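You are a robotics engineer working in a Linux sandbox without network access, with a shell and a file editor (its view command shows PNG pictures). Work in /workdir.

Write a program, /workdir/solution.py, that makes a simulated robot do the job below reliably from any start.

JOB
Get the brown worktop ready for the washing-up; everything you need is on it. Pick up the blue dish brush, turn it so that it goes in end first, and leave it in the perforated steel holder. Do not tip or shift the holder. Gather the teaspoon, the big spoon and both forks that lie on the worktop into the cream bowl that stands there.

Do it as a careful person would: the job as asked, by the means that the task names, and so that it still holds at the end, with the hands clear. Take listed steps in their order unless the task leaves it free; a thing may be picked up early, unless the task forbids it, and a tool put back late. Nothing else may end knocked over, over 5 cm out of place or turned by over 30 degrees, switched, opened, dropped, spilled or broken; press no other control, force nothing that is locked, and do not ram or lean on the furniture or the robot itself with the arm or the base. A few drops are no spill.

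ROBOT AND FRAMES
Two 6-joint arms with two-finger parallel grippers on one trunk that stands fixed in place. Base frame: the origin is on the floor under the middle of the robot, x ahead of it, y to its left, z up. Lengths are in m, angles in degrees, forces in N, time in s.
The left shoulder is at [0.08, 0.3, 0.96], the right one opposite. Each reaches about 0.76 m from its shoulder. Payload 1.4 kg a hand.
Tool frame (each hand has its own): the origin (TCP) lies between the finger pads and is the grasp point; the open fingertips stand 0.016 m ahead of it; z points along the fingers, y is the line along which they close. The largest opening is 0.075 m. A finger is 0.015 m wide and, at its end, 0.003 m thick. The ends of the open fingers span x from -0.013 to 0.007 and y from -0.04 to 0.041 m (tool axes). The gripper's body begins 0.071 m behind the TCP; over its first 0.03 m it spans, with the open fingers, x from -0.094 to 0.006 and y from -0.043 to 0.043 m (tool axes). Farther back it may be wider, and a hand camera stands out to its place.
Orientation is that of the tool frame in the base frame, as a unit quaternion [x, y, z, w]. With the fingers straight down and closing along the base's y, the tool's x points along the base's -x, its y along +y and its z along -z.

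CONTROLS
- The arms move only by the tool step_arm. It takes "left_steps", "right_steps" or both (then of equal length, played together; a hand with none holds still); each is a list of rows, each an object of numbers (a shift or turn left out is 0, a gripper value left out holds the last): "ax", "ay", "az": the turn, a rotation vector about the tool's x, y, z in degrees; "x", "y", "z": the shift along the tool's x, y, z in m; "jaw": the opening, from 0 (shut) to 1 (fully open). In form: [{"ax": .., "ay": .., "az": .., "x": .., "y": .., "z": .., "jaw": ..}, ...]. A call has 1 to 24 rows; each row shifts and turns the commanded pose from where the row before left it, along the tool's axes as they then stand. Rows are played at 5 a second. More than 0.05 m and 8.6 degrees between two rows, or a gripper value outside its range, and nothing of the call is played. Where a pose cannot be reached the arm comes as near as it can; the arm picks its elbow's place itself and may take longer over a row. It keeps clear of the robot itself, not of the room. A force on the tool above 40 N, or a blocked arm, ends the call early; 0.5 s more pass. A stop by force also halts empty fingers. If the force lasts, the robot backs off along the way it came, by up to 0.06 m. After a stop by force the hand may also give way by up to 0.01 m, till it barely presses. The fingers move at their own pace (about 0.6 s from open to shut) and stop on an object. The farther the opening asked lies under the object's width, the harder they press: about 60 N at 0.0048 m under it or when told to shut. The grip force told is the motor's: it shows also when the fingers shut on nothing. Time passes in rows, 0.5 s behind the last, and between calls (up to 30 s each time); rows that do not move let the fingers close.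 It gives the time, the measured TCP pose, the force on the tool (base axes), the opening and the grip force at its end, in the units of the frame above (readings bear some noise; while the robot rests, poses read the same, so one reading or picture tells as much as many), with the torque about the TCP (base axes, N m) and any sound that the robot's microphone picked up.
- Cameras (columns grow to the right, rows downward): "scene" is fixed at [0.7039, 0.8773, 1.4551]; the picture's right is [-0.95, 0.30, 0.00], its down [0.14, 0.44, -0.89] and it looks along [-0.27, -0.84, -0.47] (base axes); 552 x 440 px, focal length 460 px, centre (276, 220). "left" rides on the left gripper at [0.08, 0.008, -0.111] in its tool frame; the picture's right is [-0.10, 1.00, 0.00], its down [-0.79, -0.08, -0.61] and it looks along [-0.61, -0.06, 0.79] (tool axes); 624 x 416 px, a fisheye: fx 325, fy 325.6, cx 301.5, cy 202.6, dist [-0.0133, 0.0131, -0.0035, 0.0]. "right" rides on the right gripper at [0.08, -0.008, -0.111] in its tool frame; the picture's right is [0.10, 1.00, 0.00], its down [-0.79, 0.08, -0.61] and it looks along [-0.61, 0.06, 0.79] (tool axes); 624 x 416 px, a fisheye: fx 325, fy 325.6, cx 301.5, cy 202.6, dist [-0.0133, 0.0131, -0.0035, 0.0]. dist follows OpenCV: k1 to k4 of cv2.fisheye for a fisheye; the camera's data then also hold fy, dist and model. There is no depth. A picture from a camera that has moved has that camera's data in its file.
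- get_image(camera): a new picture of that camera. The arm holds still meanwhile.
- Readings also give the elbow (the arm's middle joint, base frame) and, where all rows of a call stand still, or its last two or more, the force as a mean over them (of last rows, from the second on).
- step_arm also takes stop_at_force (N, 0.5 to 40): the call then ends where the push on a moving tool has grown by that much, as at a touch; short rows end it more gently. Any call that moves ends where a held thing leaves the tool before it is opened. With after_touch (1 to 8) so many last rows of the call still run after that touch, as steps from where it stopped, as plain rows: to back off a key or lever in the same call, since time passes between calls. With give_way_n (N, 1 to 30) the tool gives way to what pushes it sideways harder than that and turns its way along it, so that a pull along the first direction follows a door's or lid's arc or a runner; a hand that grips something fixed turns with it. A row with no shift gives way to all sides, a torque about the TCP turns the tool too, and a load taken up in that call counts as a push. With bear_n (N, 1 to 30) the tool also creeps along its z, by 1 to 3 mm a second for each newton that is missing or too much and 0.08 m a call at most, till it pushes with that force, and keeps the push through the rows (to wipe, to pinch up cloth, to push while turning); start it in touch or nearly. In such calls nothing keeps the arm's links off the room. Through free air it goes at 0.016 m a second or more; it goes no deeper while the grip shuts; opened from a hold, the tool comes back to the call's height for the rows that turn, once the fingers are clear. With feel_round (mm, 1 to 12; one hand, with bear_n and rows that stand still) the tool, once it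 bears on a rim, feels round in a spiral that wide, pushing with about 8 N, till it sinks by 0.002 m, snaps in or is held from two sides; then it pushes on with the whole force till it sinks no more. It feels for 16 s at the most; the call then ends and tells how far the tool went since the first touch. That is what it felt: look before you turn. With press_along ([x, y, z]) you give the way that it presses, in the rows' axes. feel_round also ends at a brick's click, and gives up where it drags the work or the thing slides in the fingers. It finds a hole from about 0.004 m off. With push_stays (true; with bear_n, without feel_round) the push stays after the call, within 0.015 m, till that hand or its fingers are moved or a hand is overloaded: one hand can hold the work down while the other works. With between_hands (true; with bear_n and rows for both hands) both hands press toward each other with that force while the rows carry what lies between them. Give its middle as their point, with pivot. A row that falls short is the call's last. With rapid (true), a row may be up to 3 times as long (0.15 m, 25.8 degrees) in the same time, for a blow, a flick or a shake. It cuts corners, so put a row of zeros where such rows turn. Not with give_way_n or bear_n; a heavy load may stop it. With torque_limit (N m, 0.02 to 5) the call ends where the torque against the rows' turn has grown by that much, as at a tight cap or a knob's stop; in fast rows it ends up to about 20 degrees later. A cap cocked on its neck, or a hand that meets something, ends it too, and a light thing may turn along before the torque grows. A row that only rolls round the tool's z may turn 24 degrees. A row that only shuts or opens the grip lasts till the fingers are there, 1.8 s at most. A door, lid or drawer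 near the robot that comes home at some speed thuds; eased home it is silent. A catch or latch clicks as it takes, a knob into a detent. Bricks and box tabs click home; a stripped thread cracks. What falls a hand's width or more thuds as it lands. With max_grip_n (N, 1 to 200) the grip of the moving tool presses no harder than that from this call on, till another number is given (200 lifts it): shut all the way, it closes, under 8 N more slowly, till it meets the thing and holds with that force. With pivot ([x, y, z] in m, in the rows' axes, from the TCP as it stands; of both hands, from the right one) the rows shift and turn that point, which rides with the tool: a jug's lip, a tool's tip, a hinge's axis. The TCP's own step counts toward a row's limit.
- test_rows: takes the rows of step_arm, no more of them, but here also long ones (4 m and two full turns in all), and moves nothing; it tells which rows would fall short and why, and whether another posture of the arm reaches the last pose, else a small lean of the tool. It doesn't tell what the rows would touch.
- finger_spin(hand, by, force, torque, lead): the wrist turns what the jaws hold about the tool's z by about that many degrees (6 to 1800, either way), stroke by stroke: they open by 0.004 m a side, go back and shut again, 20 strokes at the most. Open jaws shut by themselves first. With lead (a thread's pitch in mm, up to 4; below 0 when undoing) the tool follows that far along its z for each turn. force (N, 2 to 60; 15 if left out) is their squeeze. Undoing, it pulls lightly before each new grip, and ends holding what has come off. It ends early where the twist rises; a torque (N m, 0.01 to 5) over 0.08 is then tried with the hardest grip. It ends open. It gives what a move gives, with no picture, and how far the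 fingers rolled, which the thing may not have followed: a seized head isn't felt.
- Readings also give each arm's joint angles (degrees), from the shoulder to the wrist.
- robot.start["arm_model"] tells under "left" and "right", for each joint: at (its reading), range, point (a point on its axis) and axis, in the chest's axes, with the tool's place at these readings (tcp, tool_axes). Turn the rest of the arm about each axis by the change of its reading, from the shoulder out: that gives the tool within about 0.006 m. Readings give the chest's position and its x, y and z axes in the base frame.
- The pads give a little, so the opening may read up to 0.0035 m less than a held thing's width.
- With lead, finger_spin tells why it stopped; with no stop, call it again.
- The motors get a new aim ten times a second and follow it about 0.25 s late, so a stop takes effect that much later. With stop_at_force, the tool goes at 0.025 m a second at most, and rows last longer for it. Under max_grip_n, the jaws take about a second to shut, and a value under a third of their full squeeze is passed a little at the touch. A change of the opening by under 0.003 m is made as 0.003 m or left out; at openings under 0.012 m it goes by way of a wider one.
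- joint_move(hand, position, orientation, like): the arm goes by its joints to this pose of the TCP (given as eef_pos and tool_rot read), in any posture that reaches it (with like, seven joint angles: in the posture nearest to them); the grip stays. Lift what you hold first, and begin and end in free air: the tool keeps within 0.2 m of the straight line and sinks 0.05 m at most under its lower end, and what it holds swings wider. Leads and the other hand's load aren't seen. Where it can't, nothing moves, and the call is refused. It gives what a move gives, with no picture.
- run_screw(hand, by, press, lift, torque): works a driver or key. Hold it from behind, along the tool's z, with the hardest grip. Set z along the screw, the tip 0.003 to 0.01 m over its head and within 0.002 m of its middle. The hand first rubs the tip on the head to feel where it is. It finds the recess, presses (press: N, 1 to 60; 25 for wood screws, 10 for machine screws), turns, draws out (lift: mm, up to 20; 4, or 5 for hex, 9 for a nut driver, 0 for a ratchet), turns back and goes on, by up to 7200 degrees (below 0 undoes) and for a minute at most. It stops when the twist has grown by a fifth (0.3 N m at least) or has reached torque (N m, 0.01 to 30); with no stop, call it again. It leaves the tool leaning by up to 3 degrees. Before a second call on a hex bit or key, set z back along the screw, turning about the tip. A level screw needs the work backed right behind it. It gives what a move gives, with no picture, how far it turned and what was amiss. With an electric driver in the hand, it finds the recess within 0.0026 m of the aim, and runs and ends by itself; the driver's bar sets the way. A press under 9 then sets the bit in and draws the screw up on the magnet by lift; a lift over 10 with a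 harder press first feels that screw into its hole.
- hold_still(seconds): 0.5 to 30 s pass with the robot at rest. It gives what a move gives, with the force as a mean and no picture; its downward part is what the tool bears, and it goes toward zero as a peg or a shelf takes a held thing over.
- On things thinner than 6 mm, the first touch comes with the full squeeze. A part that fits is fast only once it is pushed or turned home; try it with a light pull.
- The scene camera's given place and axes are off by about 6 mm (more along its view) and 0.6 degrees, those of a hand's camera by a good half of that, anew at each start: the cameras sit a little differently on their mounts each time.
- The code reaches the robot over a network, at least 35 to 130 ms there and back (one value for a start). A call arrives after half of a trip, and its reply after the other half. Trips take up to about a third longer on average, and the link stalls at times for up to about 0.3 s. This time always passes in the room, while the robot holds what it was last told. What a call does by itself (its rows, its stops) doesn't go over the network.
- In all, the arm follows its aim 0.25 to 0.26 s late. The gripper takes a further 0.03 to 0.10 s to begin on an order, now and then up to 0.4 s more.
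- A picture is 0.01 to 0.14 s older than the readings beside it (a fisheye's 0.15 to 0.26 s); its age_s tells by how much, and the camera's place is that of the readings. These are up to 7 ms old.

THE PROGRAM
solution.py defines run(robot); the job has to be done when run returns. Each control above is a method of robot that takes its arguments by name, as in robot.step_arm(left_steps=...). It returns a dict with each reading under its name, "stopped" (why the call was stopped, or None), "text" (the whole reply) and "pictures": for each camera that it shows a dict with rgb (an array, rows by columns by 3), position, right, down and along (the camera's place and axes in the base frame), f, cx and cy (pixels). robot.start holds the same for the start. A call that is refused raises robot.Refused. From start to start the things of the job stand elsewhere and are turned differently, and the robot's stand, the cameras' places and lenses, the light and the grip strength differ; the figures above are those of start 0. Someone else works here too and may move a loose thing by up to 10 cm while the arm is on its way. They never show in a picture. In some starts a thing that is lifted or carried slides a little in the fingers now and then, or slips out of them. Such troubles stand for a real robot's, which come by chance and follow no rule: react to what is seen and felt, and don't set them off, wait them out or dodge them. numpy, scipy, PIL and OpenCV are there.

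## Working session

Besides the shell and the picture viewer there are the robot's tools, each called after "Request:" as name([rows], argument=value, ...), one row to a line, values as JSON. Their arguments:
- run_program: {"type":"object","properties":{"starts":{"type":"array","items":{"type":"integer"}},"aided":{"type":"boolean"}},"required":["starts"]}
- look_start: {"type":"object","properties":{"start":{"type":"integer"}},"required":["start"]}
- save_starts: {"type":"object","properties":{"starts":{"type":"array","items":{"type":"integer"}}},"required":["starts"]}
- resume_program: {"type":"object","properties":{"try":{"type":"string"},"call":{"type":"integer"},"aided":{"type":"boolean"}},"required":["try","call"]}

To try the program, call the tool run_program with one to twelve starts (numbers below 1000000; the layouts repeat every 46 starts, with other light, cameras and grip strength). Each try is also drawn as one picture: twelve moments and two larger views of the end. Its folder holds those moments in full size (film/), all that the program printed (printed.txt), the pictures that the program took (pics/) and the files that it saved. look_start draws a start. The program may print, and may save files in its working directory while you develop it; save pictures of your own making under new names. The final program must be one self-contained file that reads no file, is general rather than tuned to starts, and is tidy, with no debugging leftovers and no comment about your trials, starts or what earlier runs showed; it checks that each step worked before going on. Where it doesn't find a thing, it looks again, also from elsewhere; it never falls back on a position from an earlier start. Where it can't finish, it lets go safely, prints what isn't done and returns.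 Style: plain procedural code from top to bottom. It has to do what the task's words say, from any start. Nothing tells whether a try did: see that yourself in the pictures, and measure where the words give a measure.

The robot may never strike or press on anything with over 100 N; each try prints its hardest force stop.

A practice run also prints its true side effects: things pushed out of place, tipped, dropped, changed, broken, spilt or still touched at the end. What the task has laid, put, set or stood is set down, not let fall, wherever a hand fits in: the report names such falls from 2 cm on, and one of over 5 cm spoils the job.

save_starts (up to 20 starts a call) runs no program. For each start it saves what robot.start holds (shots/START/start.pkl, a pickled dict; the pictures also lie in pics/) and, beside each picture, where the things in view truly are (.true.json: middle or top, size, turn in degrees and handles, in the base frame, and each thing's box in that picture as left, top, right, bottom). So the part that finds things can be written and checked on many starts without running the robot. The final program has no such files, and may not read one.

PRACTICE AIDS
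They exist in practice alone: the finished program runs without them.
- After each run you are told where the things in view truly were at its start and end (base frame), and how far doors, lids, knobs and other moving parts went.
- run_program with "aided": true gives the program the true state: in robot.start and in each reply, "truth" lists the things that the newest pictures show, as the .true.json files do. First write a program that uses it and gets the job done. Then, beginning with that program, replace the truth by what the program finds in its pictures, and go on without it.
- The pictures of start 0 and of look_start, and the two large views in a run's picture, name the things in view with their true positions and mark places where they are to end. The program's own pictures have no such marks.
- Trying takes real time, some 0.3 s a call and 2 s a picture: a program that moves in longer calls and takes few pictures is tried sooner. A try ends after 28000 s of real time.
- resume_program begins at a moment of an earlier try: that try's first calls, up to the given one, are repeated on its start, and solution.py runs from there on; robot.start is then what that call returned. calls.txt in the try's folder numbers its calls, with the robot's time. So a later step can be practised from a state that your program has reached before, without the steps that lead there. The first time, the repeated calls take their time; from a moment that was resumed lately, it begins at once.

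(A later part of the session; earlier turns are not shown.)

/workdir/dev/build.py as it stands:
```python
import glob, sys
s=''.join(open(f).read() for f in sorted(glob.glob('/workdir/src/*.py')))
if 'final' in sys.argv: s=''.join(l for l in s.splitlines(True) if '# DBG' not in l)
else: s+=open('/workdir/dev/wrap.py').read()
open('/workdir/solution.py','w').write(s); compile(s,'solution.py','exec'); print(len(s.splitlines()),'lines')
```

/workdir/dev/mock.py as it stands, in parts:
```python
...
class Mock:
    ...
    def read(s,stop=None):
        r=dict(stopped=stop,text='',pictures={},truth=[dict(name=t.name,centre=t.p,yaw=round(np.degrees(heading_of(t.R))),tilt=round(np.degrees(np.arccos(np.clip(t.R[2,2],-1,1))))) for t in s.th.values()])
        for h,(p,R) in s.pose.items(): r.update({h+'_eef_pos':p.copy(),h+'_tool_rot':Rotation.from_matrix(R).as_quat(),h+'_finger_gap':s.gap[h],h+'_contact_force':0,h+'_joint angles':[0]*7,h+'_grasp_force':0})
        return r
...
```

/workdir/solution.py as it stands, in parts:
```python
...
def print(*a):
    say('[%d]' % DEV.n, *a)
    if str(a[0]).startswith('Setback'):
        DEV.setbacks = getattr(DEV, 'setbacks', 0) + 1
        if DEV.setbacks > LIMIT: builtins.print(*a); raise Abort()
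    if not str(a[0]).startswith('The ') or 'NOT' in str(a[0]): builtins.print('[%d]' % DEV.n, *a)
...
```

```bash
cd /workdir && cat src/d_plan.py src/e_move.py
```

```text
# ---------------------------------------------------------------- keeping clear

# The hand as balls (x, y, z, radius) in the tool frame; a finger's y counts from its pad.
FINGER_BALLS = np.array([[4, 1, 13, 3], [-6, 1, 13, 3], [-3, -2, 2, 9], [-6, 0, -12, 13], [-8, 5, -32, 16],
                         [-32, 3, -35, 13], [-12, 8, -58, 20], [-55, 4, -52, 16], [-80, 8, -60, 16]]) / 1000
BODY_BALLS = np.array([[-20, 25, -85, 28], [-20, -25, -85, 28], [-68, 25, -85, 28], [-68, -25, -85, 28],
                       [-44, 0, -120, 35], [-44, 0, -166, 36], [20, 0, -120, 12], [55, 0, -120, 12],
                       [88, 0, -118, 22]]) / 1000
FINGERTIP = 0.016
SEATS_X, SEATS_Z = 0.78, 0.9


def hand_balls(hand, p, R, gap):
    """The fingers, gripper, camera, wrist and forearm as balls. The first four are the fingertips."""
    finger = FINGER_BALLS + [0, gap / 2, 0, 0]
    balls = np.vstack([np.stack([finger, finger * [1, -1, 1, 1]], 1).reshape(-1, 4), BODY_BALLS])
    q = inverse(hand, p, R)
    swing = turn("z", q[..., 0])
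    link = swing @ turn("y", q[..., 1] + q[..., 2] + q[..., 3] - np.pi)
    wrist = p - R @ WRIST_TO_TCP
    joint = wrist + WRIST_LINK * link[..., 2]
    back = (swing @ turn("y", q[..., 1] + q[..., 2] - np.pi / 2))[..., 0]
    arm = np.stack([wrist + 0.07 * link[..., 0], joint, joint - 0.08 * back, joint - 0.16 * back], -2)
    centres = np.concatenate([p[..., None, :] + balls[:, :3] @ np.swapaxes(R, -1, -2), arm], -2)
    return centres, np.r_[balls[:, 3], [0.042] * 4]


def other_hand(hand):
    return "left" if hand == "right" else "right"


def room(job, hand, centres, radii, but=(), into=None):
    """How far each ball is from the things, the seats, the trunk and the other arm. into names the vessel it may enter."""
    back = max([SEATS_X] + [thing.p[0] + HOLDER_RADIUS for thing in job.things.values() if thing.name == "holder"])
    other = tool_pose(job, other_hand(hand))
    distances = [np.maximum(back - centres[..., 0], SEATS_Z - centres[..., 2]),
                 np.maximum(centres[..., 0] - 0.15, np.abs(centres[..., 1]) - 0.2),
                 np.linalg.norm(centres - other[0], axis=-1) - 0.06]
    for centre, radius in zip(*[part[-9:] for part in hand_balls(other_hand(hand), *other, 0)]):
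        if np.linalg.norm(centres.mean(-2) - centre, axis=-1).min() < 0.35:
            distances.append(np.linalg.norm(centres - centre, axis=-1) - radius - 0.02)
    distances += [distance_to(thing, centres, key == into) for key, thing in job.things.items() if key not in but]
    return np.min(distances, 0) - radii


def height(centres, radii):
    """How far each ball is above the worktop."""
    return centres[..., 2] - radii - TABLE_Z


def joint_room(q):
    """By how many degrees each joint stays within its limits."""
    return np.degrees(np.minimum(q - JOINT_LOW, JOINT_HIGH - q))


def lack(value, wanted):
    """The squared share by which the least of the values falls short of what is wanted."""
    return np.maximum(1 - np.min(value, -1) / wanted, 0) ** 2


def carried(p, R, grip):
    """The pose of the held thing for a pose of the tool."""
    return p + apply(R, grip.p), R @ grip.R


def carrying(p, R, grip):
    """The pose of the tool for a pose of the held thing."""
    tool = R @ np.swapaxes(grip.R, -1, -2)
    return p - apply(tool, grip.p), tool


def grip_of(thing, p, R):
    """A thing's pose in the frame of the tool."""
    back = np.swapaxes(R, -1, -2)
    return SimpleNamespace(name=thing.name, p=apply(back, thing.p - p), R=back @ thing.R)


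def plan_path(job, hand, goal, but=()):
    """A short way through joint space to the goal that keeps the hand and what it holds clear."""
    start, grip, error = joints(job, hand), job.grips.get(hand), job.errors[hand]
    t = np.linspace(0, 1, 25)[:, None]
    bends = np.c_[4 * t * (1 - t), 10 * t * (1 - t) * (1 - 2 * t)]

    def paths(rows):
        return start + t * (goal - start) + bends @ rows.reshape(-1, 2, 6)

    def clearance(q):
        p, R = true_pose(hand, q, error)
        parts = [hand_balls(hand, p, R, job.now[hand + "_finger_gap"])]
        parts += [thing_balls(grip.name, *carried(p, R, grip))] if grip else []
        return np.min([np.minimum(room(job, hand, *part, but), height(*part) + 0.005).min(-1) for part in parts], 0), p

    ends = clearance(np.array([start, goal]))[0]
    wanted = np.minimum(np.minimum(ends[0] + 0.15 * t[:, 0], ends[1] + 0.15 * (1 - t[:, 0])), 0.03)
    limits = np.minimum(joint_room(np.array([start, goal])).min(0), 3)

    def score(rows):
        q = paths(rows)
        clear, p = clearance(q)
        length = np.linalg.norm(np.diff(p, axis=1), axis=2).sum(1) + 0.1 * np.linalg.norm(np.diff(q, axis=1), axis=2).sum(1)
        return -length - 30 * np.maximum(wanted - clear, 0).max(1) - 0.1 * np.maximum(limits - joint_room(q), 0).max((1, 2))

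    best = np.zeros(12)
    for spread in 0.06, 0.2, 0.4:
        if (clearance(paths(best))[0] > wanted - 0.004).all():
            break
        best = optimise(score, best, [spread] * 6 + [spread / 3] * 6, 10, 100)[0]
    if (clearance(paths(best))[0] < np.minimum(wanted - 0.006, 0.012)).any():
        raise Setback("there is no clear way for the %s hand" % hand)
    return paths(best)[0]


# ---------------------------------------------------------------- choosing grasps, places and viewpoints

OPENING = {"brush": 0.046, "fork": 0.028, "big spoon": 0.028, "teaspoon": 0.026}
GRASP_ZONE = {"brush": (0.045, 0.07), "fork": (-0.03, 0.012), "big spoon": (-0.03, 0.022), "teaspoon": (-0.02, 0.016)}
VESSEL = {"brush": "holder", "fork": "bowl", "big spoon": "bowl", "teaspoon": "bowl"}
HOVER = 0.07
CAMERA_PLACE = np.array([0.08, 0.0, -0.111])
TABLE_MIDDLE = np.array([0.54, 0.0, TABLE_Z])


def grasp_pose(thing, flip, rows):
    """Tool poses, and how far the fingertips reach past the thing, for rows of: place along the thing,
    forward lean, sideways lean and skew."""
    along, forward_lean, side_lean, skewed = rows.T[:4]
    R = turn("z", heading_of(thing.R) + flip + skewed) @ turn("x", side_lean) @ turn("y", -forward_lean) @ FINGERS_DOWN
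    target = thing.p + spine(thing.name, along) @ thing.R.T
    tips = np.array([[x, y * (OPENING[thing.name] / 2 + 0.002), FINGERTIP] for x in (-0.008, 0.007) for y in (-1, 1)])
    lowest = target[:, 2] + (R[:, 2] @ tips.T).min(1)
    back = np.maximum(TABLE_Z + 0.001 - lowest, 0) / np.maximum(-R[:, 2, 2], 0.3)
    return target - back[:, None] * R[..., 2], R, FINGERTIP - back


def grasp_cost(job, hand, key, flip, rows):
    """What speaks against these grasps: the limits they break, and lesser drawbacks. Also gives the grips."""
    thing = job.things[key]
    p, R, bite = grasp_pose(thing, flip, rows)
    low, high = GRASP_ZONE[thing.name]
    broken = lack(np.c_[rows[:, 0] - low, high - rows[:, 0]] + 0.004, 0.004) + lack(bite[:, None] + 0.007, 0.004)
    for back in 0, HOVER / 2, HOVER:
        at = p - back * R[..., 2]
        centres, radii = hand_balls(hand, at, R, OPENING[thing.name])
        broken = broken + lack(joint_room(joints_for(hand, at, R, job.errors[hand])), 4)
        broken = broken + lack(room(job, hand, centres, radii, [key]), 0.008) + lack(height(centres, radii)[:, 18:], 0.015)
        broken = broken + lack(distance_to(thing, centres[:, 18:]) - radii[18:], 0.008)
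    sight = p[:, None] + np.linspace(0.1, 0.9, 5)[:, None] * (at + R @ CAMERA_PLACE - p)[:, None]
    drawbacks = ((rows[:, 1:4] - [0.15, 0, 0]) ** 2 / np.radians([90, 35, 30]) ** 2).sum(1)
    drawbacks += 2 * lack(bite[:, None], 0.012) + 0.1 * ((2 * rows[:, 0] - low - high) / (high - low)) ** 2
    return broken, drawbacks + 0.3 * lack(room(job, hand, sight, 0, [key]), 0.01), grip_of(thing, p, R)


def way_in(job, into, rows):
    """A held thing's poses on its way down to where it is let go. For the holder, rows are: spin, then lean
    and place of the handle's end above the rim, then the same at the bottom; else: heading, dip, roll and place."""
    if into == "holder":
        ends = [np.c_[rows[:, i:i + 4], np.full(len(rows), z)] for i, z in ((1, HOLDER_HEIGHT + 0.03), (5, 0.005))]
        return [upright_brush(job.things[into], rows[:, 0], at[:, :2], at[:, 2:]) for at in np.linspace(*ends, 6)]
    R = turn("z", rows[:, 0]) @ turn("y", rows[:, 1]) @ turn("x", rows[:, 2])
    p = rows[:, 3:6] + (job.things[into].p if into == "bowl" else TABLE_MIDDLE)
    return [(p + rise * UP, R) for rise in (0.06, 0.03, 0)]


def place_guess(into, heading):
    """Where the search for a way in begins, and how widely it looks."""
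    way = np.array([np.cos(heading), np.sin(heading)])
    if into == "holder":
        return [heading, *0.2 * way, 0, 0, *0.3 * way, *-0.02 * way], [0.6, 0.2, 0.2, 0.01, 0.01, 0.2, 0.2, 0.015, 0.015]
    if into == "bowl":
        return [heading, 0.2, 0, *-0.02 * way, 0.06], [0.6, 0.1, 0.15, 0.012, 0.012, 0.008]
    return [heading, 0, 0, 0, 0, 0.03], [0.6, 0.1, 0.2, 0.05, 0.25, 0.01]


def place_cost(job, hand, grip, into, rows, but=()):
    """What speaks against these ways of putting the held thing into the holder, into the bowl or onto the worktop."""
    hand_margin, load_margin = {"holder": (0.012, 0.019), "bowl": (0.005, 0.005), "worktop": (0.015, 0.02)}[into]
    broken = 0
    for p, R in way_in(job, into, rows):
        tool_p, tool_R = carrying(p, R, grip)
        balls, (centres, radii) = hand_balls(hand, tool_p, tool_R, OPENING[grip.name]), thing_balls(grip.name, p, R)
        q = joints_for(hand, tool_p, tool_R, job.errors[hand])
        broken = broken + lack(joint_room(q), 4) + lack(room(job, hand, *balls, but, into), hand_margin)
        if into == "holder":
            centres[..., 2] = np.maximum(centres[..., 2], TABLE_Z + 0.04)
        broken = broken + 2 * lack(room(job, hand, centres, radii, but, into), load_margin)
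    drawn_back = joints_for(hand, tool_p - 0.04 * tool_R[..., 2], tool_R, job.errors[hand])
    drawbacks = 0.2 * lack(joint_room(q), 15) + 0.03 * (q[:, 4:] ** 2).sum(1) + np.minimum(lack(joint_room(drawn_back), 4), 1)
    if into == "holder":
        lean = np.hypot(*rows[:, 5:7].T)
        broken = broken + lack(np.c_[HOLDER_RADIUS - np.hypot(*rows[:, 7:9].T), 0.1 * (0.7 - lean)], 0.015)
        drawbacks += 2 * (1 - lean / 0.45) ** 2 + 0.5 * ((rows[:, 1:3] - rows[:, 5:7]) ** 2).sum(1)
        drawbacks += (rows[:, 3:5] ** 2).sum(1) / 0.05 ** 2
        # Let go, the brush should tip away over the fingertips, not onto a finger that would drag it along.
        drawbacks += 3 * (1 - (unit(rows[:, 5:7]) * unit(tool_R[:, :2, 2])).sum(1))
        head = thing_balls("brush", *leaning_brush(job.things[into], np.arctan2(rows[:, 6], rows[:, 5])))[0][:, -1]
        for thing in job.things.values():
            if thing.name not in ("holder", "brush"):
                drawbacks += 1.5 * lack(np.linalg.norm(head - thing.p - [-0.02, 0, 0.2], axis=1)[:, None], 0.16)
        drawbacks += np.maximum(head[:, 0] - SEATS_X, 0) / 0.06
    elif into == "bowl":
        along, across = apply(turn("z", -rows[:, 0]), rows[:, 3:6]).T[:2]
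        drawbacks += (rows[:, 5] - 0.04) / 0.015 + ((along + 0.016) / 0.015) ** 2 + (across / 0.03) ** 2
        drawbacks += ((rows[:, 1] - 0.2) / 0.15) ** 2 + (rows[:, 2] / 0.7) ** 2
    else:
        broken = broken + lack(height(centres, radii), 0.003) + lack(height(*balls) + 0.003, 0.003)
        drawbacks += rows[:, 5] / 0.01 + ((rows[:, 3:5] / [0.04, 0.4]) ** 2).sum(1)
    return broken, drawbacks


def plan_grasp(job, key, place_weight=1, earlier=None):
    """The hand and grasp that best take a thing from the worktop and bring it into its vessel; if an
    earlier plan is given, that one adjusted."""
    name = job.things[key].name

    def costs(hand, flip, rows):
        broken, drawbacks, grip = grasp_cost(job, hand, key, flip, rows)
        more_broken, more_drawbacks = place_cost(job, hand, grip, VESSEL[name], rows[:, 4:], [key])
        return broken, more_broken, drawbacks + place_weight * more_drawbacks

    def refined(hand, flip, middle, spread, rounds):
        rows, score = optimise(lambda rows: -np.dot([6, 6 * place_weight, 1], costs(hand, flip, rows)), middle, spread, rounds)
        grasp_lack, place_lack, _ = np.ravel(costs(hand, flip, rows[None]))
        return SimpleNamespace(hand=hand, flip=flip, rows=rows, score=score, grasp_lack=grasp_lack, place_lack=place_lack,
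                               place_weight=place_weight)

    spread = np.r_[0.01, 0.25, 0.15, 0.08, place_guess(VESSEL[name], 0)[1]]
    if earlier:
        return refined(earlier.hand, earlier.flip, earlier.rows, 0.15 * spread, 8)
    hands = [hand for hand, y in SHOULDER_Y.items() if abs(job.things[key].p[1] - y) < 0.55]
    plans = []
    for _ in range(4):
        rough = [refined(hand, flip, np.r_[np.mean(GRASP_ZONE[name]), 0.4, 0, 0, place_guess(VESSEL[name], heading)[0]], spread, 5)
                 for hand in hands for flip in (0, np.pi) for heading in np.radians([0, 90, 180, 270])]
        rough = sorted(rough, key=lambda plan: -plan.score)[:4] + plans[:1]
        plans = sorted([refined(plan.hand, plan.flip, plan.rows, 0.4 * spread, 25) for plan in rough], key=lambda plan: -plan.score)
        if plans[0].grasp_lack + place_weight * plans[0].place_lack < 0.05:
            break
    return plans[0]


def plan_place(job, hand, into, earlier=None):
    """The best way to put down what the hand holds: near the earlier one if that still works."""
    grip = job.grips[hand]

    def refined(middle, spread):
        rows, score = optimise(lambda rows: -np.dot([6, 1], place_cost(job, hand, grip, into, rows)), middle, spread, 20)
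        return SimpleNamespace(into=into, rows=rows, score=score, lack=place_cost(job, hand, grip, into, rows[None])[0][0])

    plans = [] if earlier is None else [refined(earlier, 0.25 * np.array(place_guess(into, 0)[1]))]
    if not plans or plans[0].lack > 0.3:
        plans += [refined(*place_guess(into, heading)) for heading in np.radians(np.arange(0, 360, 45))]
    return max(plans, key=lambda plan: plan.score + 0.5 * (plan is plans[0]))


def plan_view(job, hand, points, but=(), apart=(), elevation=90):
    """Joint angles from which this hand's camera sees the points well: from about this many degrees
    above them, and from another side than the places in apart."""
    camera = job.cameras[hand]
    free = np.uint8(np.pad(outside_gripper(camera, 0), 1))
    free = np.minimum(cv2.distanceTransform(free, cv2.DIST_L2, 3), 30) / 30
    middle, start = points.mean(0), joints(job, hand)

    def score(q):
        p, R = true_pose(hand, q, job.errors[hand])
        place = p + R @ camera.mount_place
        local = (points - place[:, None]) @ R @ camera.mount_axes
        shown = cv2.remap(free, np.float32(pixels(camera, local)), None, cv2.INTER_LINEAR).mean(1)
        sight, balls = unit(middle - place), hand_balls(hand, p, R, 0)
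        line = middle + np.linspace(0.25, 0.9, 8)[:, None] * (place - middle)[:, None]
        cost = 6 * (1 - shown) + (1 - unit(local.mean(1))[:, 2]) + 0.05 * ((q - start) ** 2).sum(1)
        cost += 2 * np.log(np.linalg.norm(middle - place, axis=1) / 0.27) ** 2 + 3 * lack(room(job, hand, line, 0, but), 0.03)
        cost += 10 * (sight[:, 2] + np.sin(np.radians(elevation))) ** 2
        cost += 20 * (lack(joint_room(q), 5) + lack(room(job, hand, *balls), 0.05) + lack(height(*balls), 0.08))
        cost += 20 * lack(np.linalg.norm(balls[0][:, :, None] - points, axis=-1).min(2) - balls[1], 0.08)
        # The arm's errors are known best in postures like those of the first look round.
        cost += 10 * lack(-R[:, 2, 2:], 0.7) + 3 * np.maximum(q[:, 1] - 0.7, 0) ** 2
        for other in apart:
            cost += 3 * np.maximum(1 - np.linalg.norm((sight - unit(middle - other))[:, :2], axis=1) / 0.4, 0) ** 2
        return -cost

    guesses = [start] + [mirrored(hand, angles) for angles in (SURVEY[0], SURVEY[1], SURVEY[2], SURVEY[6])]
    return max((optimise(score, guess, [0.25, 0.2, 0.3, 0.2, 0.3, 0.4], 12) for guess in guesses), key=lambda found: found[1])[0]


# ---------------------------------------------------------------- moving and looking

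# Joint angles of the left arm for the look round and for waiting; the right arm mirrors them.
SURVEY = [[0, 3, 72, 83, 0, 0], [-10, 20, 55, 75, -45, -45], [-25, 30, 40, 70, -30, -100], [0, 20, 60, 75, -5, -90],
          [-25, -10, 105, 75, 10, 20], [0, 20, 65, 60, 20, 105], [-30, 15, 60, 75, 30, 110], [-45, -25, 105, 75, 40, 105]]
WAITING = [20, -12, 88, 80, 0, 0]
# How far a joint's aim has to lead it before friction lets it move.
FRICTION = np.radians([0.25, 0.6, 0.4, 0.35, 0.35, 0.33])


def mirrored(hand, angles):
    return np.radians(angles) * (1 if hand == "left" else np.array([-1, 1, 1, 1, -1, -1]))


def joints(job, hand):
    R = Rotation.from_quat(job.now[hand + "_tool_rot"]).as_matrix()
    return inverse(hand, np.array(job.now[hand + "_eef_pos"]), R)


def tool_pose(job, hand):
    return true_pose(hand, joints(job, hand), job.errors[hand])


def play(job, hand, rows):
    """Play rows of steps, and check that they went through and that what is held is still there."""
    for first in range(0, len(rows), 24):
        try:
            job.now = job.robot.step_arm(**{hand + "_steps": rows[first:first + 24]})
            trouble = job.now["stopped"] or ("out of reach" if "out of reach" in job.now["text"] else None)
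        except job.robot.Refused as refusal:
            trouble = refusal
        if trouble:
            job.aims[hand], job.sags[hand] = joints(job, hand), np.zeros(6)
            check_grips(job)
            raise Setback("a move of the %s hand was cut short (%s)" % (hand, trouble))
    check_grips(job)


def check_grips(job):
    for hand, grip in list(job.grips.items()):
        least, most = (0.008, 0.03) if grip.name == "brush" else (0.0012, 0.016)
        job.last_places[grip.key] = tool_pose(job, hand)[0]
        if not least < job.now[hand + "_finger_gap"] < most:
            del job.grips[hand]
            raise Setback("the %s isn't in the fingers" % grip.key)


def rows_through(hand, path, step):
    """Rows that lead through the joint angles of path, at most step long each and easing out at the end."""
    p, R = forward(hand, path)
    turned = Rotation.from_matrix(np.swapaxes(R[:-1], 1, 2) @ R[1:]).magnitude()
    effort = np.r_[0, np.cumsum(np.maximum(np.linalg.norm(np.diff(p, axis=0), axis=1) / step, turned / min(8 * step, 0.12)))]
    easing = min(effort[-1] / 2, 0.4)
    marks = np.r_[np.linspace(0, effort[-1] - easing, int(effort[-1] - easing) + 2), effort[-1]]
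    p, R = forward(hand, np.transpose([np.interp(marks, effort, angles) for angles in path.T]))
    back = np.swapaxes(R[:-1], 1, 2)
    steps = np.c_[apply(back, np.diff(p, axis=0)), Rotation.from_matrix(back @ R[1:]).as_rotvec(degrees=True)]
    return [dict(zip(("x", "y", "z", "ax", "ay", "az"), row)) for row in steps.tolist()]


def follow(job, hand, path, step):
    """Move through the joint angles of path, with each joint's aim leading it by its sag and its friction."""
    path = np.vstack([joints(job, hand), within_limits(np.array(path))])
    path = np.vstack([np.linspace(a, b, 10, endpoint=False) for a, b in zip(path, path[1:])] + [path[-1]])
    leads = [np.clip(job.aims[hand] - path[0] - job.sags[hand], -FRICTION, FRICTION)]
    job.sags[hand] = np.clip(job.aims[hand] - path[0] - leads[0], -3 * FRICTION, 3 * FRICTION)
    for change in np.diff(path, axis=0):
        leads.append(np.clip(leads[-1] + 4 * change, -FRICTION, FRICTION))
    aims = np.vstack([job.aims[hand], np.clip(path + leads + job.sags[hand], JOINT_LOW - 0.02, JOINT_HIGH + 0.02)])
    job.aims[hand] = aims[-1]
    play(job, hand, rows_through(hand, aims, step))
    FRIC(job, hand, path, step)  # DBG


def fix_aim(job, hand):
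    """Steps count from an aim that the robot doesn't tell, so give it once outright the aim that it is thought to have."""
    p, R = forward(hand, job.aims[hand])
    try:
        job.now = job.robot.joint_move(hand=hand, position=p.tolist(), orientation=Rotation.from_matrix(R).as_quat().tolist(),
                                       like=list(job.now[hand + "_joint angles"]))
    except job.robot.Refused as refusal:
        print("The %s hand keeps its aim: %s" % (hand, refusal))


def short_of(job, hand, goal):
    """How far the tool is from where these joint angles put it."""
    (p, R), (wanted_p, wanted_R) = forward(hand, joints(job, hand)), forward(hand, goal)
    return np.linalg.norm(p - wanted_p) + 0.05 * Rotation.from_matrix(R.T @ wanted_R).magnitude()


def settle(job, hand, goal):
    """Take out what the soft joints have fallen short by."""
    for _ in range(3):
        if short_of(job, hand, goal) > 0.0025:
            follow(job, hand, [goal], 0.006)
    if short_of(job, hand, goal) > 0.015:
        raise Setback("the %s hand doesn't get where it should" % hand)


def travel(job, hand, goal, but=()):
    follow(job, hand, plan_path(job, hand, goal, but)[1:], 0.02 if hand in job.grips else 0.035)
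    if short_of(job, hand, goal) > 0.03:
        settle(job, hand, goal)


def slide(job, hand, p, R, step=0.008):
    """Move the tool in a straight line to a true pose. Gives the joint angles there."""
    start_p, start_R = tool_pose(job, hand)
    t = np.linspace(0, 1, 6)[1:, None]
    turning = rotation(t * Rotation.from_matrix(start_R.T @ R).as_rotvec())
    path = joints_for(hand, start_p + t * (p - start_p), start_R @ turning, job.errors[hand])
    follow(job, hand, path, step)
    return within_limits(path[-1])


def set_gap(job, hand, gap):
    play(job, hand, [{"jaw": float(np.clip(gap / FULL_GAP, 0, 1))}])


def wait_aside(job, hand):
    if np.abs(joints(job, hand) - mirrored(hand, WAITING)).max() > 0.1:
        travel(job, hand, mirrored(hand, WAITING))


def look(job, hand):
    job.now = job.robot.hold_still(seconds=0.5)
    check_grips(job)
    return make_view(hand, job.robot.get_image(camera=hand)["pictures"][hand], job.now, job.errors)


def look_at(job, hand, points, count, but=(), elevation=90):
    """Views of the points from so many sides, with the fingers shut to keep them out of the picture."""
    views = []
    for _ in range(count):
        travel(job, hand, plan_view(job, hand, points, but, [view.place for view in views], elevation))
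        if job.now[hand + "_finger_gap"] > 0.005:
            set_gap(job, hand, 0)
        views.append(look(job, hand))
    return views


def first_look_round(job):
    """Raise both hands well over the things, take pictures from many postures and find the arms' errors."""
    views = list(job.cameras.values())
    for hand in SHOULDER_Y:
        job.aims[hand] = joints(job, hand)
        p, R = tool_pose(job, hand)
        slide(job, hand, p + 0.09 * UP, R, 0.02)
        set_gap(job, hand, 0)
        follow(job, hand, [mirrored(hand, SURVEY[0])], 0.035)
        fix_aim(job, hand)
    for hand in SHOULDER_Y:
        for angles in SURVEY:
            follow(job, hand, [mirrored(hand, angles)], 0.035)
            views.append(look(job, hand))
        follow(job, hand, [mirrored(hand, SURVEY[0]), mirrored(hand, WAITING)], 0.035)
    job.errors = calibrate(views)
    return views


def look_round(job):
    """New views of the whole worktop, from those postures for which there is room."""
    views = []
    for hand in SHOULDER_Y:
        wait_aside(job, other_hand(hand))
        set_gap(job, hand, 0)
        for goal in (mirrored(hand, angles) for angles in SURVEY):
            if room(job, hand, *hand_balls(hand, *true_pose(hand, goal, job.errors[hand]), 0)).min() > 0.04:
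                travel(job, hand, goal)
                views.append(look(job, hand))
    return views
```

```bash
cd /workdir && cat src/f_job.py
```

```text
# ---------------------------------------------------------------- keeping track of the things

TABLE_LOW, TABLE_HIGH = np.array([0.32, -0.58]), np.array([0.8, 0.64])
LARGE = ["bowl", "holder", "brush", "salt shaker"]
CUTLERY = ["teaspoon", "big spoon", "first fork", "second fork"]
CLEAR_FIT, GOOD_FIT, FAIR_FIT, FAINT_FIT = 0.58, 0.45, 0.3, 0.2


def name_of(key):
    return "fork" if key.endswith("fork") else key


def vessel_of(key):
    return VESSEL[name_of(key)]


def contents(job, vessel):
    return [key for key in job.done if vessel_of(key) == vessel]


def points_of(thing):
    """Points that a camera has to see in order to place the thing."""
    shape = SHAPES[thing.name]
    if shape.stands:
        return np.vstack([ring(thing.p + shape.height * UP, shape.radius), ring(thing.p, shape.radius)])
    return thing_balls(thing.name, thing.p, thing.R)[0]


def nearer_hand(place):
    return "left" if place[1] > 0 else "right"


def look_down_at(job, points, count, but):
    hand = nearer_hand(points.mean(0))
    wait_aside(job, other_hand(hand))
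    return look_at(job, hand, points, count, but)


def find_all(job, views):
    """Find the large things, then the set of cutlery that explains the pictures best."""
    def finds(name, count):
        known = list(job.things.values())
        found = find(name, unhidden(views, [] if name == "holder" else known), TABLE_LOW, TABLE_HIGH, known, count)
        return [thing for thing in found if thing.fit > FAIR_FIT]

    for key in LARGE:
        job.things.update(zip([key], finds(key, 3)))
    options = {name: finds(name, 6) + [None] for name in ("teaspoon", "big spoon", "fork")}
    sets = [{key: thing for key, thing in zip(CUTLERY, choice) if thing} for choice in product(*[options[name_of(key)] for key in CUTLERY])]
    sets.sort(key=lambda pieces: -sum(thing.fit for thing in pieces.values()))
    job.things.update(next(pieces for pieces in sets if not any(overlap(a, b) for a, b in combinations(pieces.values(), 2))))
    for k, t in job.things.items(): report(job, k, t)  # DBG


def track(job, key, views, thorough=False):
    """Bring a thing's place on the worktop up to date, looking round it if it may have been moved.
    Gives by how far it has changed, or None if the views don't show it."""
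    old, others = job.things[key], [thing for other, thing in job.things.items() if other not in [key] + contents(job, key)]
    views = unhidden(views, others, old.p if SHAPES[old.name].stands else None)
    new = fit_on_worktop(old, views)
    if thorough or (new.seen > 0.4 and new.fit < GOOD_FIT):
        rests = [(old.p[2], turn("z", -heading_of(old.R)) @ old.R)]
        found = find(old.name, views, old.p[:2] - 0.12, old.p[:2] + 0.12, others, 2, rests)
        if found and found[0].fit > max(new.fit + 0.1, GOOD_FIT) and (thorough or found[0].seen > 0.4):
            new = found[0]
    if thorough or np.linalg.norm(new.p - old.p) > 0.012: report(job, key + "?" * bool(new.fit < (FAIR_FIT if thorough else GOOD_FIT)), new)  # DBG
    if new.fit < (FAIR_FIT if thorough else GOOD_FIT):
        return None
    job.things[key] = new
    for inside in contents(job, key):
        job.things[inside].p = job.things[inside].p + new.p - old.p
    return np.linalg.norm(new.p - old.p) + 0.1 * np.linalg.norm(new.R[:, 0] - old.R[:, 0])


def track_neighbours(job, key, views):
    """Bring up to date what else stands or lies near the cameras."""
    for other, thing in list(job.things.items()):
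        near = [view for view in views if np.linalg.norm(view.place - thing.p) < 0.4]
        if near and other != key and other not in job.done:
            track(job, other, near)


def find_on_worktop(job, name, views, near=None):
    """The best finds of a thing beside those that are known, whichever way up it lies, near a place or anywhere."""
    low, high = (TABLE_LOW, TABLE_HIGH) if near is None else (near[:2] - 0.22, near[:2] + 0.22)
    others, stands = list(job.things.values()), SHAPES[name].stands
    rests = None if stands else [at_rest(name, roll) for roll in np.radians([0, 180, 100, -100][:4 if name == "brush" else 2])]
    found = find(name, unhidden(views, [] if stands else others), low, high, others, 3, rests)
    for t in found[:1]: report(job, name + " loose", t)  # DBG
    return found


def fit_in_vessel(job, key, views, heading):
    vessel = job.things[vessel_of(key)]
    if key == "brush":
        return fit_brush_in_holder(vessel, views)
    return fit_piece_in_bowl(name_of(key), vessel, unhidden(views, [job.things[other] for other in job.done]), heading)


def locate(job, key, views, near=None, heading=None):
    """Whether the views show a thing whose place isn't known, near a place or anywhere: on the worktop
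    or, if it has been carried there, in its vessel. In that case it counts as done."""
    track_neighbours(job, key, views)
    inside, least = None, FAIR_FIT if near is None else GOOD_FIT
    if key in job.lifted and (near is None or np.linalg.norm((near - job.things[vessel_of(key)].p)[:2]) < 0.15):
        inside = fit_in_vessel(job, key, views, heading)
        report(job, key + " in", inside)  # DBG
        least = np.clip(inside.fit, least, CLEAR_FIT)
    found = find_on_worktop(job, name_of(key), views, near)
    if found and found[0].fit > least:
        job.things[key] = found[0]
    elif inside and inside.fit > FAINT_FIT:
        job.things[key] = inside
        job.done.append(key)
    return key in job.things


def search(job, key):
    """Find a thing whose place isn't known: first round where it last was, then all over the worktop."""
    if key in job.last_places:
        place = np.r_[job.last_places[key][:2], TABLE_Z]
        if locate(job, key, look_down_at(job, ring(place, 0.14), 3, list(job.things)), place):
            return
    if not locate(job, key, look_round(job)):
        raise Setback("the %s is nowhere to be seen" % key)


def lose_sight_of(job, key):
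    job.last_places[key] = job.things.pop(key).p
    raise Setback("the %s doesn't show where it was" % key)


def look_into(job, vessel):
    """Views of what is in a vessel and round it."""
    thing = job.things[vessel]
    around = ring(thing.p + 1.5 * SHAPES[vessel].height * UP, 0.12)
    return look_down_at(job, np.vstack([points_of(thing), around]), 2, [vessel] + contents(job, vessel))


# ---------------------------------------------------------------- picking up and putting down

def hover_over(job, key, plan):
    """Bring the open fingers close over a thing, looking at it on the way. Gives the adjusted plan,
    or None if the thing has been moved."""
    hand = plan.hand
    wait_aside(job, other_hand(hand))
    set_gap(job, hand, OPENING[name_of(key)])
    for back in HOVER, 0.03:
        (p,), (R,), _ = grasp_pose(job.things[key], plan.flip, plan.rows[None])
        travel(job, hand, joints_for(hand, p - back * R[:, 2], R, job.errors[hand]))
        views = [look(job, hand)]
        moved = track(job, key, views, True)
        track_neighbours(job, key, views)
        if moved is None or moved > 0.025:
            return None
        plan = plan_grasp(job, key, plan.place_weight, plan)
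        if plan.grasp_lack > 0.7:
            return None
    return plan


def pick_up(job, key):
    """Grasp a thing and lift it off the worktop. Gives the hand, and the way into the vessel that suits the grasp."""
    for _ in range(4):
        views = look_down_at(job, points_of(job.things[key]), 1, [key])
        if track(job, key, views, True) is None:
            lose_sight_of(job, key)
        track_neighbours(job, key, views)
        plan = plan_grasp(job, key)
        if plan.grasp_lack > 0.3:
            plan = plan_grasp(job, key, 0.02)
        say("   plan", key, plan.hand, round(plan.flip), plan.rows, round(plan.grasp_lack, 2), round(plan.place_lack, 2))  # DBG
        if plan.grasp_lack > 0.7:
            raise Setback("the %s can't be reached where it lies" % key)
        plan = hover_over(job, key, plan)
        if plan:
            break
    else:
        raise Setback("the %s doesn't stay in its place" % key)

    hand = plan.hand
    (p,), (R,), _ = grasp_pose(job.things[key], plan.flip, plan.rows[None])
    settle(job, hand, slide(job, hand, p - 0.015 * R[:, 2], R))
    for _ in range(2):
        if tool_pose(job, hand)[0][2] > p[2] + 0.003:
            slide(job, hand, p - 0.005 * UP, R, 0.005)
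    say("   at grasp", (tool_pose(job, hand)[0] - p) * 1000, job.now[hand + "_contact_force"])  # DBG
    set_gap(job, hand, 0)
    say("   gap", job.now[hand + "_finger_gap"], job.now[hand + "_grasp_force"], job.now[hand + "_contact_force"])  # DBG
    grip = job.grips[hand] = grip_of(job.things.pop(key), p, R)
    grip.key = key
    check_grips(job)
    job.lifted.append(key)
    slide(job, hand, p + 0.03 * UP - 0.01 * R[:, 2], R)
    return hand, plan.rows[4:]


def held_thing(job, hand):
    p, R = carried(*tool_pose(job, hand), job.grips[hand])
    return SimpleNamespace(name=job.grips[hand].name, p=p, R=R)


def measure_brush(job, hand, views):
    """Find how the brush sits in the fingers. Gives by how far that has moved its ends, or None if it doesn't show."""
    old, tool = held_thing(job, hand), tool_pose(job, hand)
    spreads = [0.006, 0.005, 0.006, 0.06, 0.06, 0.04], [0.012, 0.007, 0.008, 0.1, 0.2, 0.05], [0.02, 0.007, 0.008, 0.1, 0.5, 0.05]
    fits = [fit_thing("brush", views, old.p, old.R, spread, tool, ANY_BLUE, count=400) for spread in spreads]
    new = max(fits, key=lambda thing: thing.fit + 0.06 * (thing is fits[0]))
    report(job, "held before", old); report(job, "held brush", new)  # DBG
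    if new.fit < FAINT_FIT:
        return None
    vars(job.grips[hand]).update(vars(grip_of(new, *tool)))
    return np.linalg.norm(points_of(new) - points_of(old), axis=1).max()


def line_up(job, hand, vessel):
    """Look at the vessel under a held thing: with the hand's own camera if that shows the bowl, else with the other
    hand's, which also sees the brush. Gives whose camera it was, and by how far things differ from what was thought."""
    moved = track(job, vessel, [look(job, hand)], True) if vessel == "bowl" else None
    if moved is not None:
        return hand, moved
    points = np.vstack([points_of(held_thing(job, hand)), points_of(job.things[vessel])])
    views = look_at(job, other_hand(hand), points, 2, [vessel] + job.done, 45)
    moved = track(job, vessel, views, True)
    if moved is None:
        lose_sight_of(job, vessel)
    slid = measure_brush(job, hand, views) if vessel == "holder" else 0
    return other_hand(hand), np.inf if slid is None else moved + slid


def joints_along(job, hand, place):
    """The joint angles on a way in."""
    poses = [carrying(p[0], R[0], job.grips[hand]) for p, R in way_in(job, place.into, place.rows[None])]
    return within_limits(np.array([joints_for(hand, p, R, job.errors[hand]) for p, R in poses]))


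def back_up(job, hand, way):
    """Go back to the top of a way in."""
    nearest = np.linalg.norm(way - joints(job, hand), axis=1).argmin()
    follow(job, hand, way[:max(nearest, 1)][::-1], 0.007)


def lower(job, hand, way):
    """Take the held thing down a way in. Gives whether it got to the end."""
    travel(job, hand, way[0])
    settle(job, hand, way[0])
    try:
        follow(job, hand, way[1:], 0.007)
    except Setback:
        back_up(job, hand, way)
        raise
    say("   lowered", (forward(hand, joints(job, hand))[0] - forward(hand, way[-1])[0]) * 1000, job.now[hand + "_contact_force"])  # DBG
    return short_of(job, hand, way[-1]) < 0.018


def let_go(job, hand):
    """Open the fingers and draw the hand back. Gives the heading at which the thing was left."""
    thing, (p, R) = held_thing(job, hand), tool_pose(job, hand)
    report(job, "let go", thing)  # DBG
    job.last_places[job.grips.pop(hand).key] = thing.p
    set_gap(job, hand, 0.06 if thing.name == "brush" else 0.022)
    slide(job, hand, p - 0.07 * R[:, 2] + 0.01 * UP, R)
    return heading_of(thing.R)


def put_in(job, key, hand, rows):
    """Put the held thing into its vessel, and check that it has come to rest there."""
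    vessel = vessel_of(key)
    place = plan_place(job, hand, vessel, rows)
    for _ in range(5):
        if place.lack > 0.8:
            raise Setback("the %s doesn't go into the %s as it is held" % (key, vessel))
        wait_aside(job, other_hand(hand))
        travel(job, hand, joints_along(job, hand, place)[0])
        watcher, change = line_up(job, hand, vessel)
        place = plan_place(job, hand, vessel, place.rows)
        way = joints_along(job, hand, place)
        say("   place", place.rows, round(place.lack, 2), round(change, 3))  # DBG
        if change < 0.035 and place.lack < 0.8 and np.abs(way[0] - joints(job, hand)).max() < 0.35:
            if lower(job, hand, way) and (track(job, vessel, [look(job, watcher)]) or 0) < 0.02:
                break
            back_up(job, hand, way)
    else:
        raise Setback("the %s can't be lined up with the %s" % (key, vessel))
    heading = let_go(job, hand)
    locate(job, key, look_into(job, vessel), job.last_places[key], heading)
    if key not in job.done:
        raise Setback("the %s doesn't show in the %s" % (key, vessel))


def get_clear(job):
    """After a setback: lay what is still held on the worktop, and raise the hands."""
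    for hand in SHOULDER_Y:
        p, R = tool_pose(job, hand)
        if hand not in job.grips and p[2] < TABLE_Z + 0.1:
            set_gap(job, hand, max(job.now[hand + "_finger_gap"], 0.02))
            slide(job, hand, p - 0.04 * R[:, 2] + 0.03 * UP, R)
    for hand, grip in list(job.grips.items()):
        wait_aside(job, other_hand(hand))
        place = plan_place(job, hand, "worktop")
        if place.lack > 1.5:
            raise Setback("there is no place to lay the %s down" % grip.key)
        lower(job, hand, joints_along(job, hand, place))
        let_go(job, hand)


# ---------------------------------------------------------------- the job

def put_away(job, key):
    """Bring one thing into its vessel, beginning anew after a setback."""
    for _ in range(6):
        try:
            get_clear(job)
            for needed in vessel_of(key), key:
                if needed not in job.things:
                    search(job, needed)
            if key not in job.done:
                put_in(job, key, *pick_up(job, key))
            return
        except Setback as setback:
            print("Setback: %s." % setback)


def check_cutlery(job):
    """Look round the bowl once more: a piece that lies beside it no longer counts as done."""
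    views = look_into(job, "bowl")
    track_neighbours(job, None, views)
    strays = [(key, thing) for key in contents(job, "bowl")
              for thing in find_on_worktop(job, name_of(key), views, job.things["bowl"].p) if thing.fit > CLEAR_FIT]
    if strays:
        key, thing = max(strays, key=lambda stray: stray[1].fit)
        print("Setback: the %s lies beside the bowl." % key)
        job.done.remove(key)
        job.things[key] = thing


def run(robot):
    errors = {hand: ERROR_USUAL for hand in SHOULDER_Y}
    cameras = {hand: make_view(hand, robot.start["pictures"][hand], robot.start, errors) for hand in SHOULDER_Y}
    job = SimpleNamespace(robot=robot, now=robot.start, errors=errors, cameras=cameras, sags={hand: np.zeros(6) for hand in SHOULDER_Y},
                          aims={}, things={}, last_places={}, grips={}, lifted=[], done=[])
    DEV.job = job  # DBG
    try:
        find_all(job, first_look_round(job))
        put_away(job, "brush")
        for _ in range(2):
            for key in [key for key in CUTLERY if key not in job.done]:
                put_away(job, key)
            get_clear(job)
            if "bowl" in job.things:
                check_cutlery(job)
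            if set(CUTLERY) <= set(job.done):
                break
        for hand in SHOULDER_Y:
            wait_aside(job, hand)
    except Setback as setback:
        print("Stopped: %s." % setback)
    for key in ["brush"] + CUTLERY:
        print("The %s is %sin the %s." % (key, "" if key in job.done else "NOT ", vessel_of(key)))
```

```bash
cd /workdir && python3 dev/build.py && python3 -c "import ast;ast.parse(open('solution.py').read());print('ok')"
```

```text
1471 lines
ok
```

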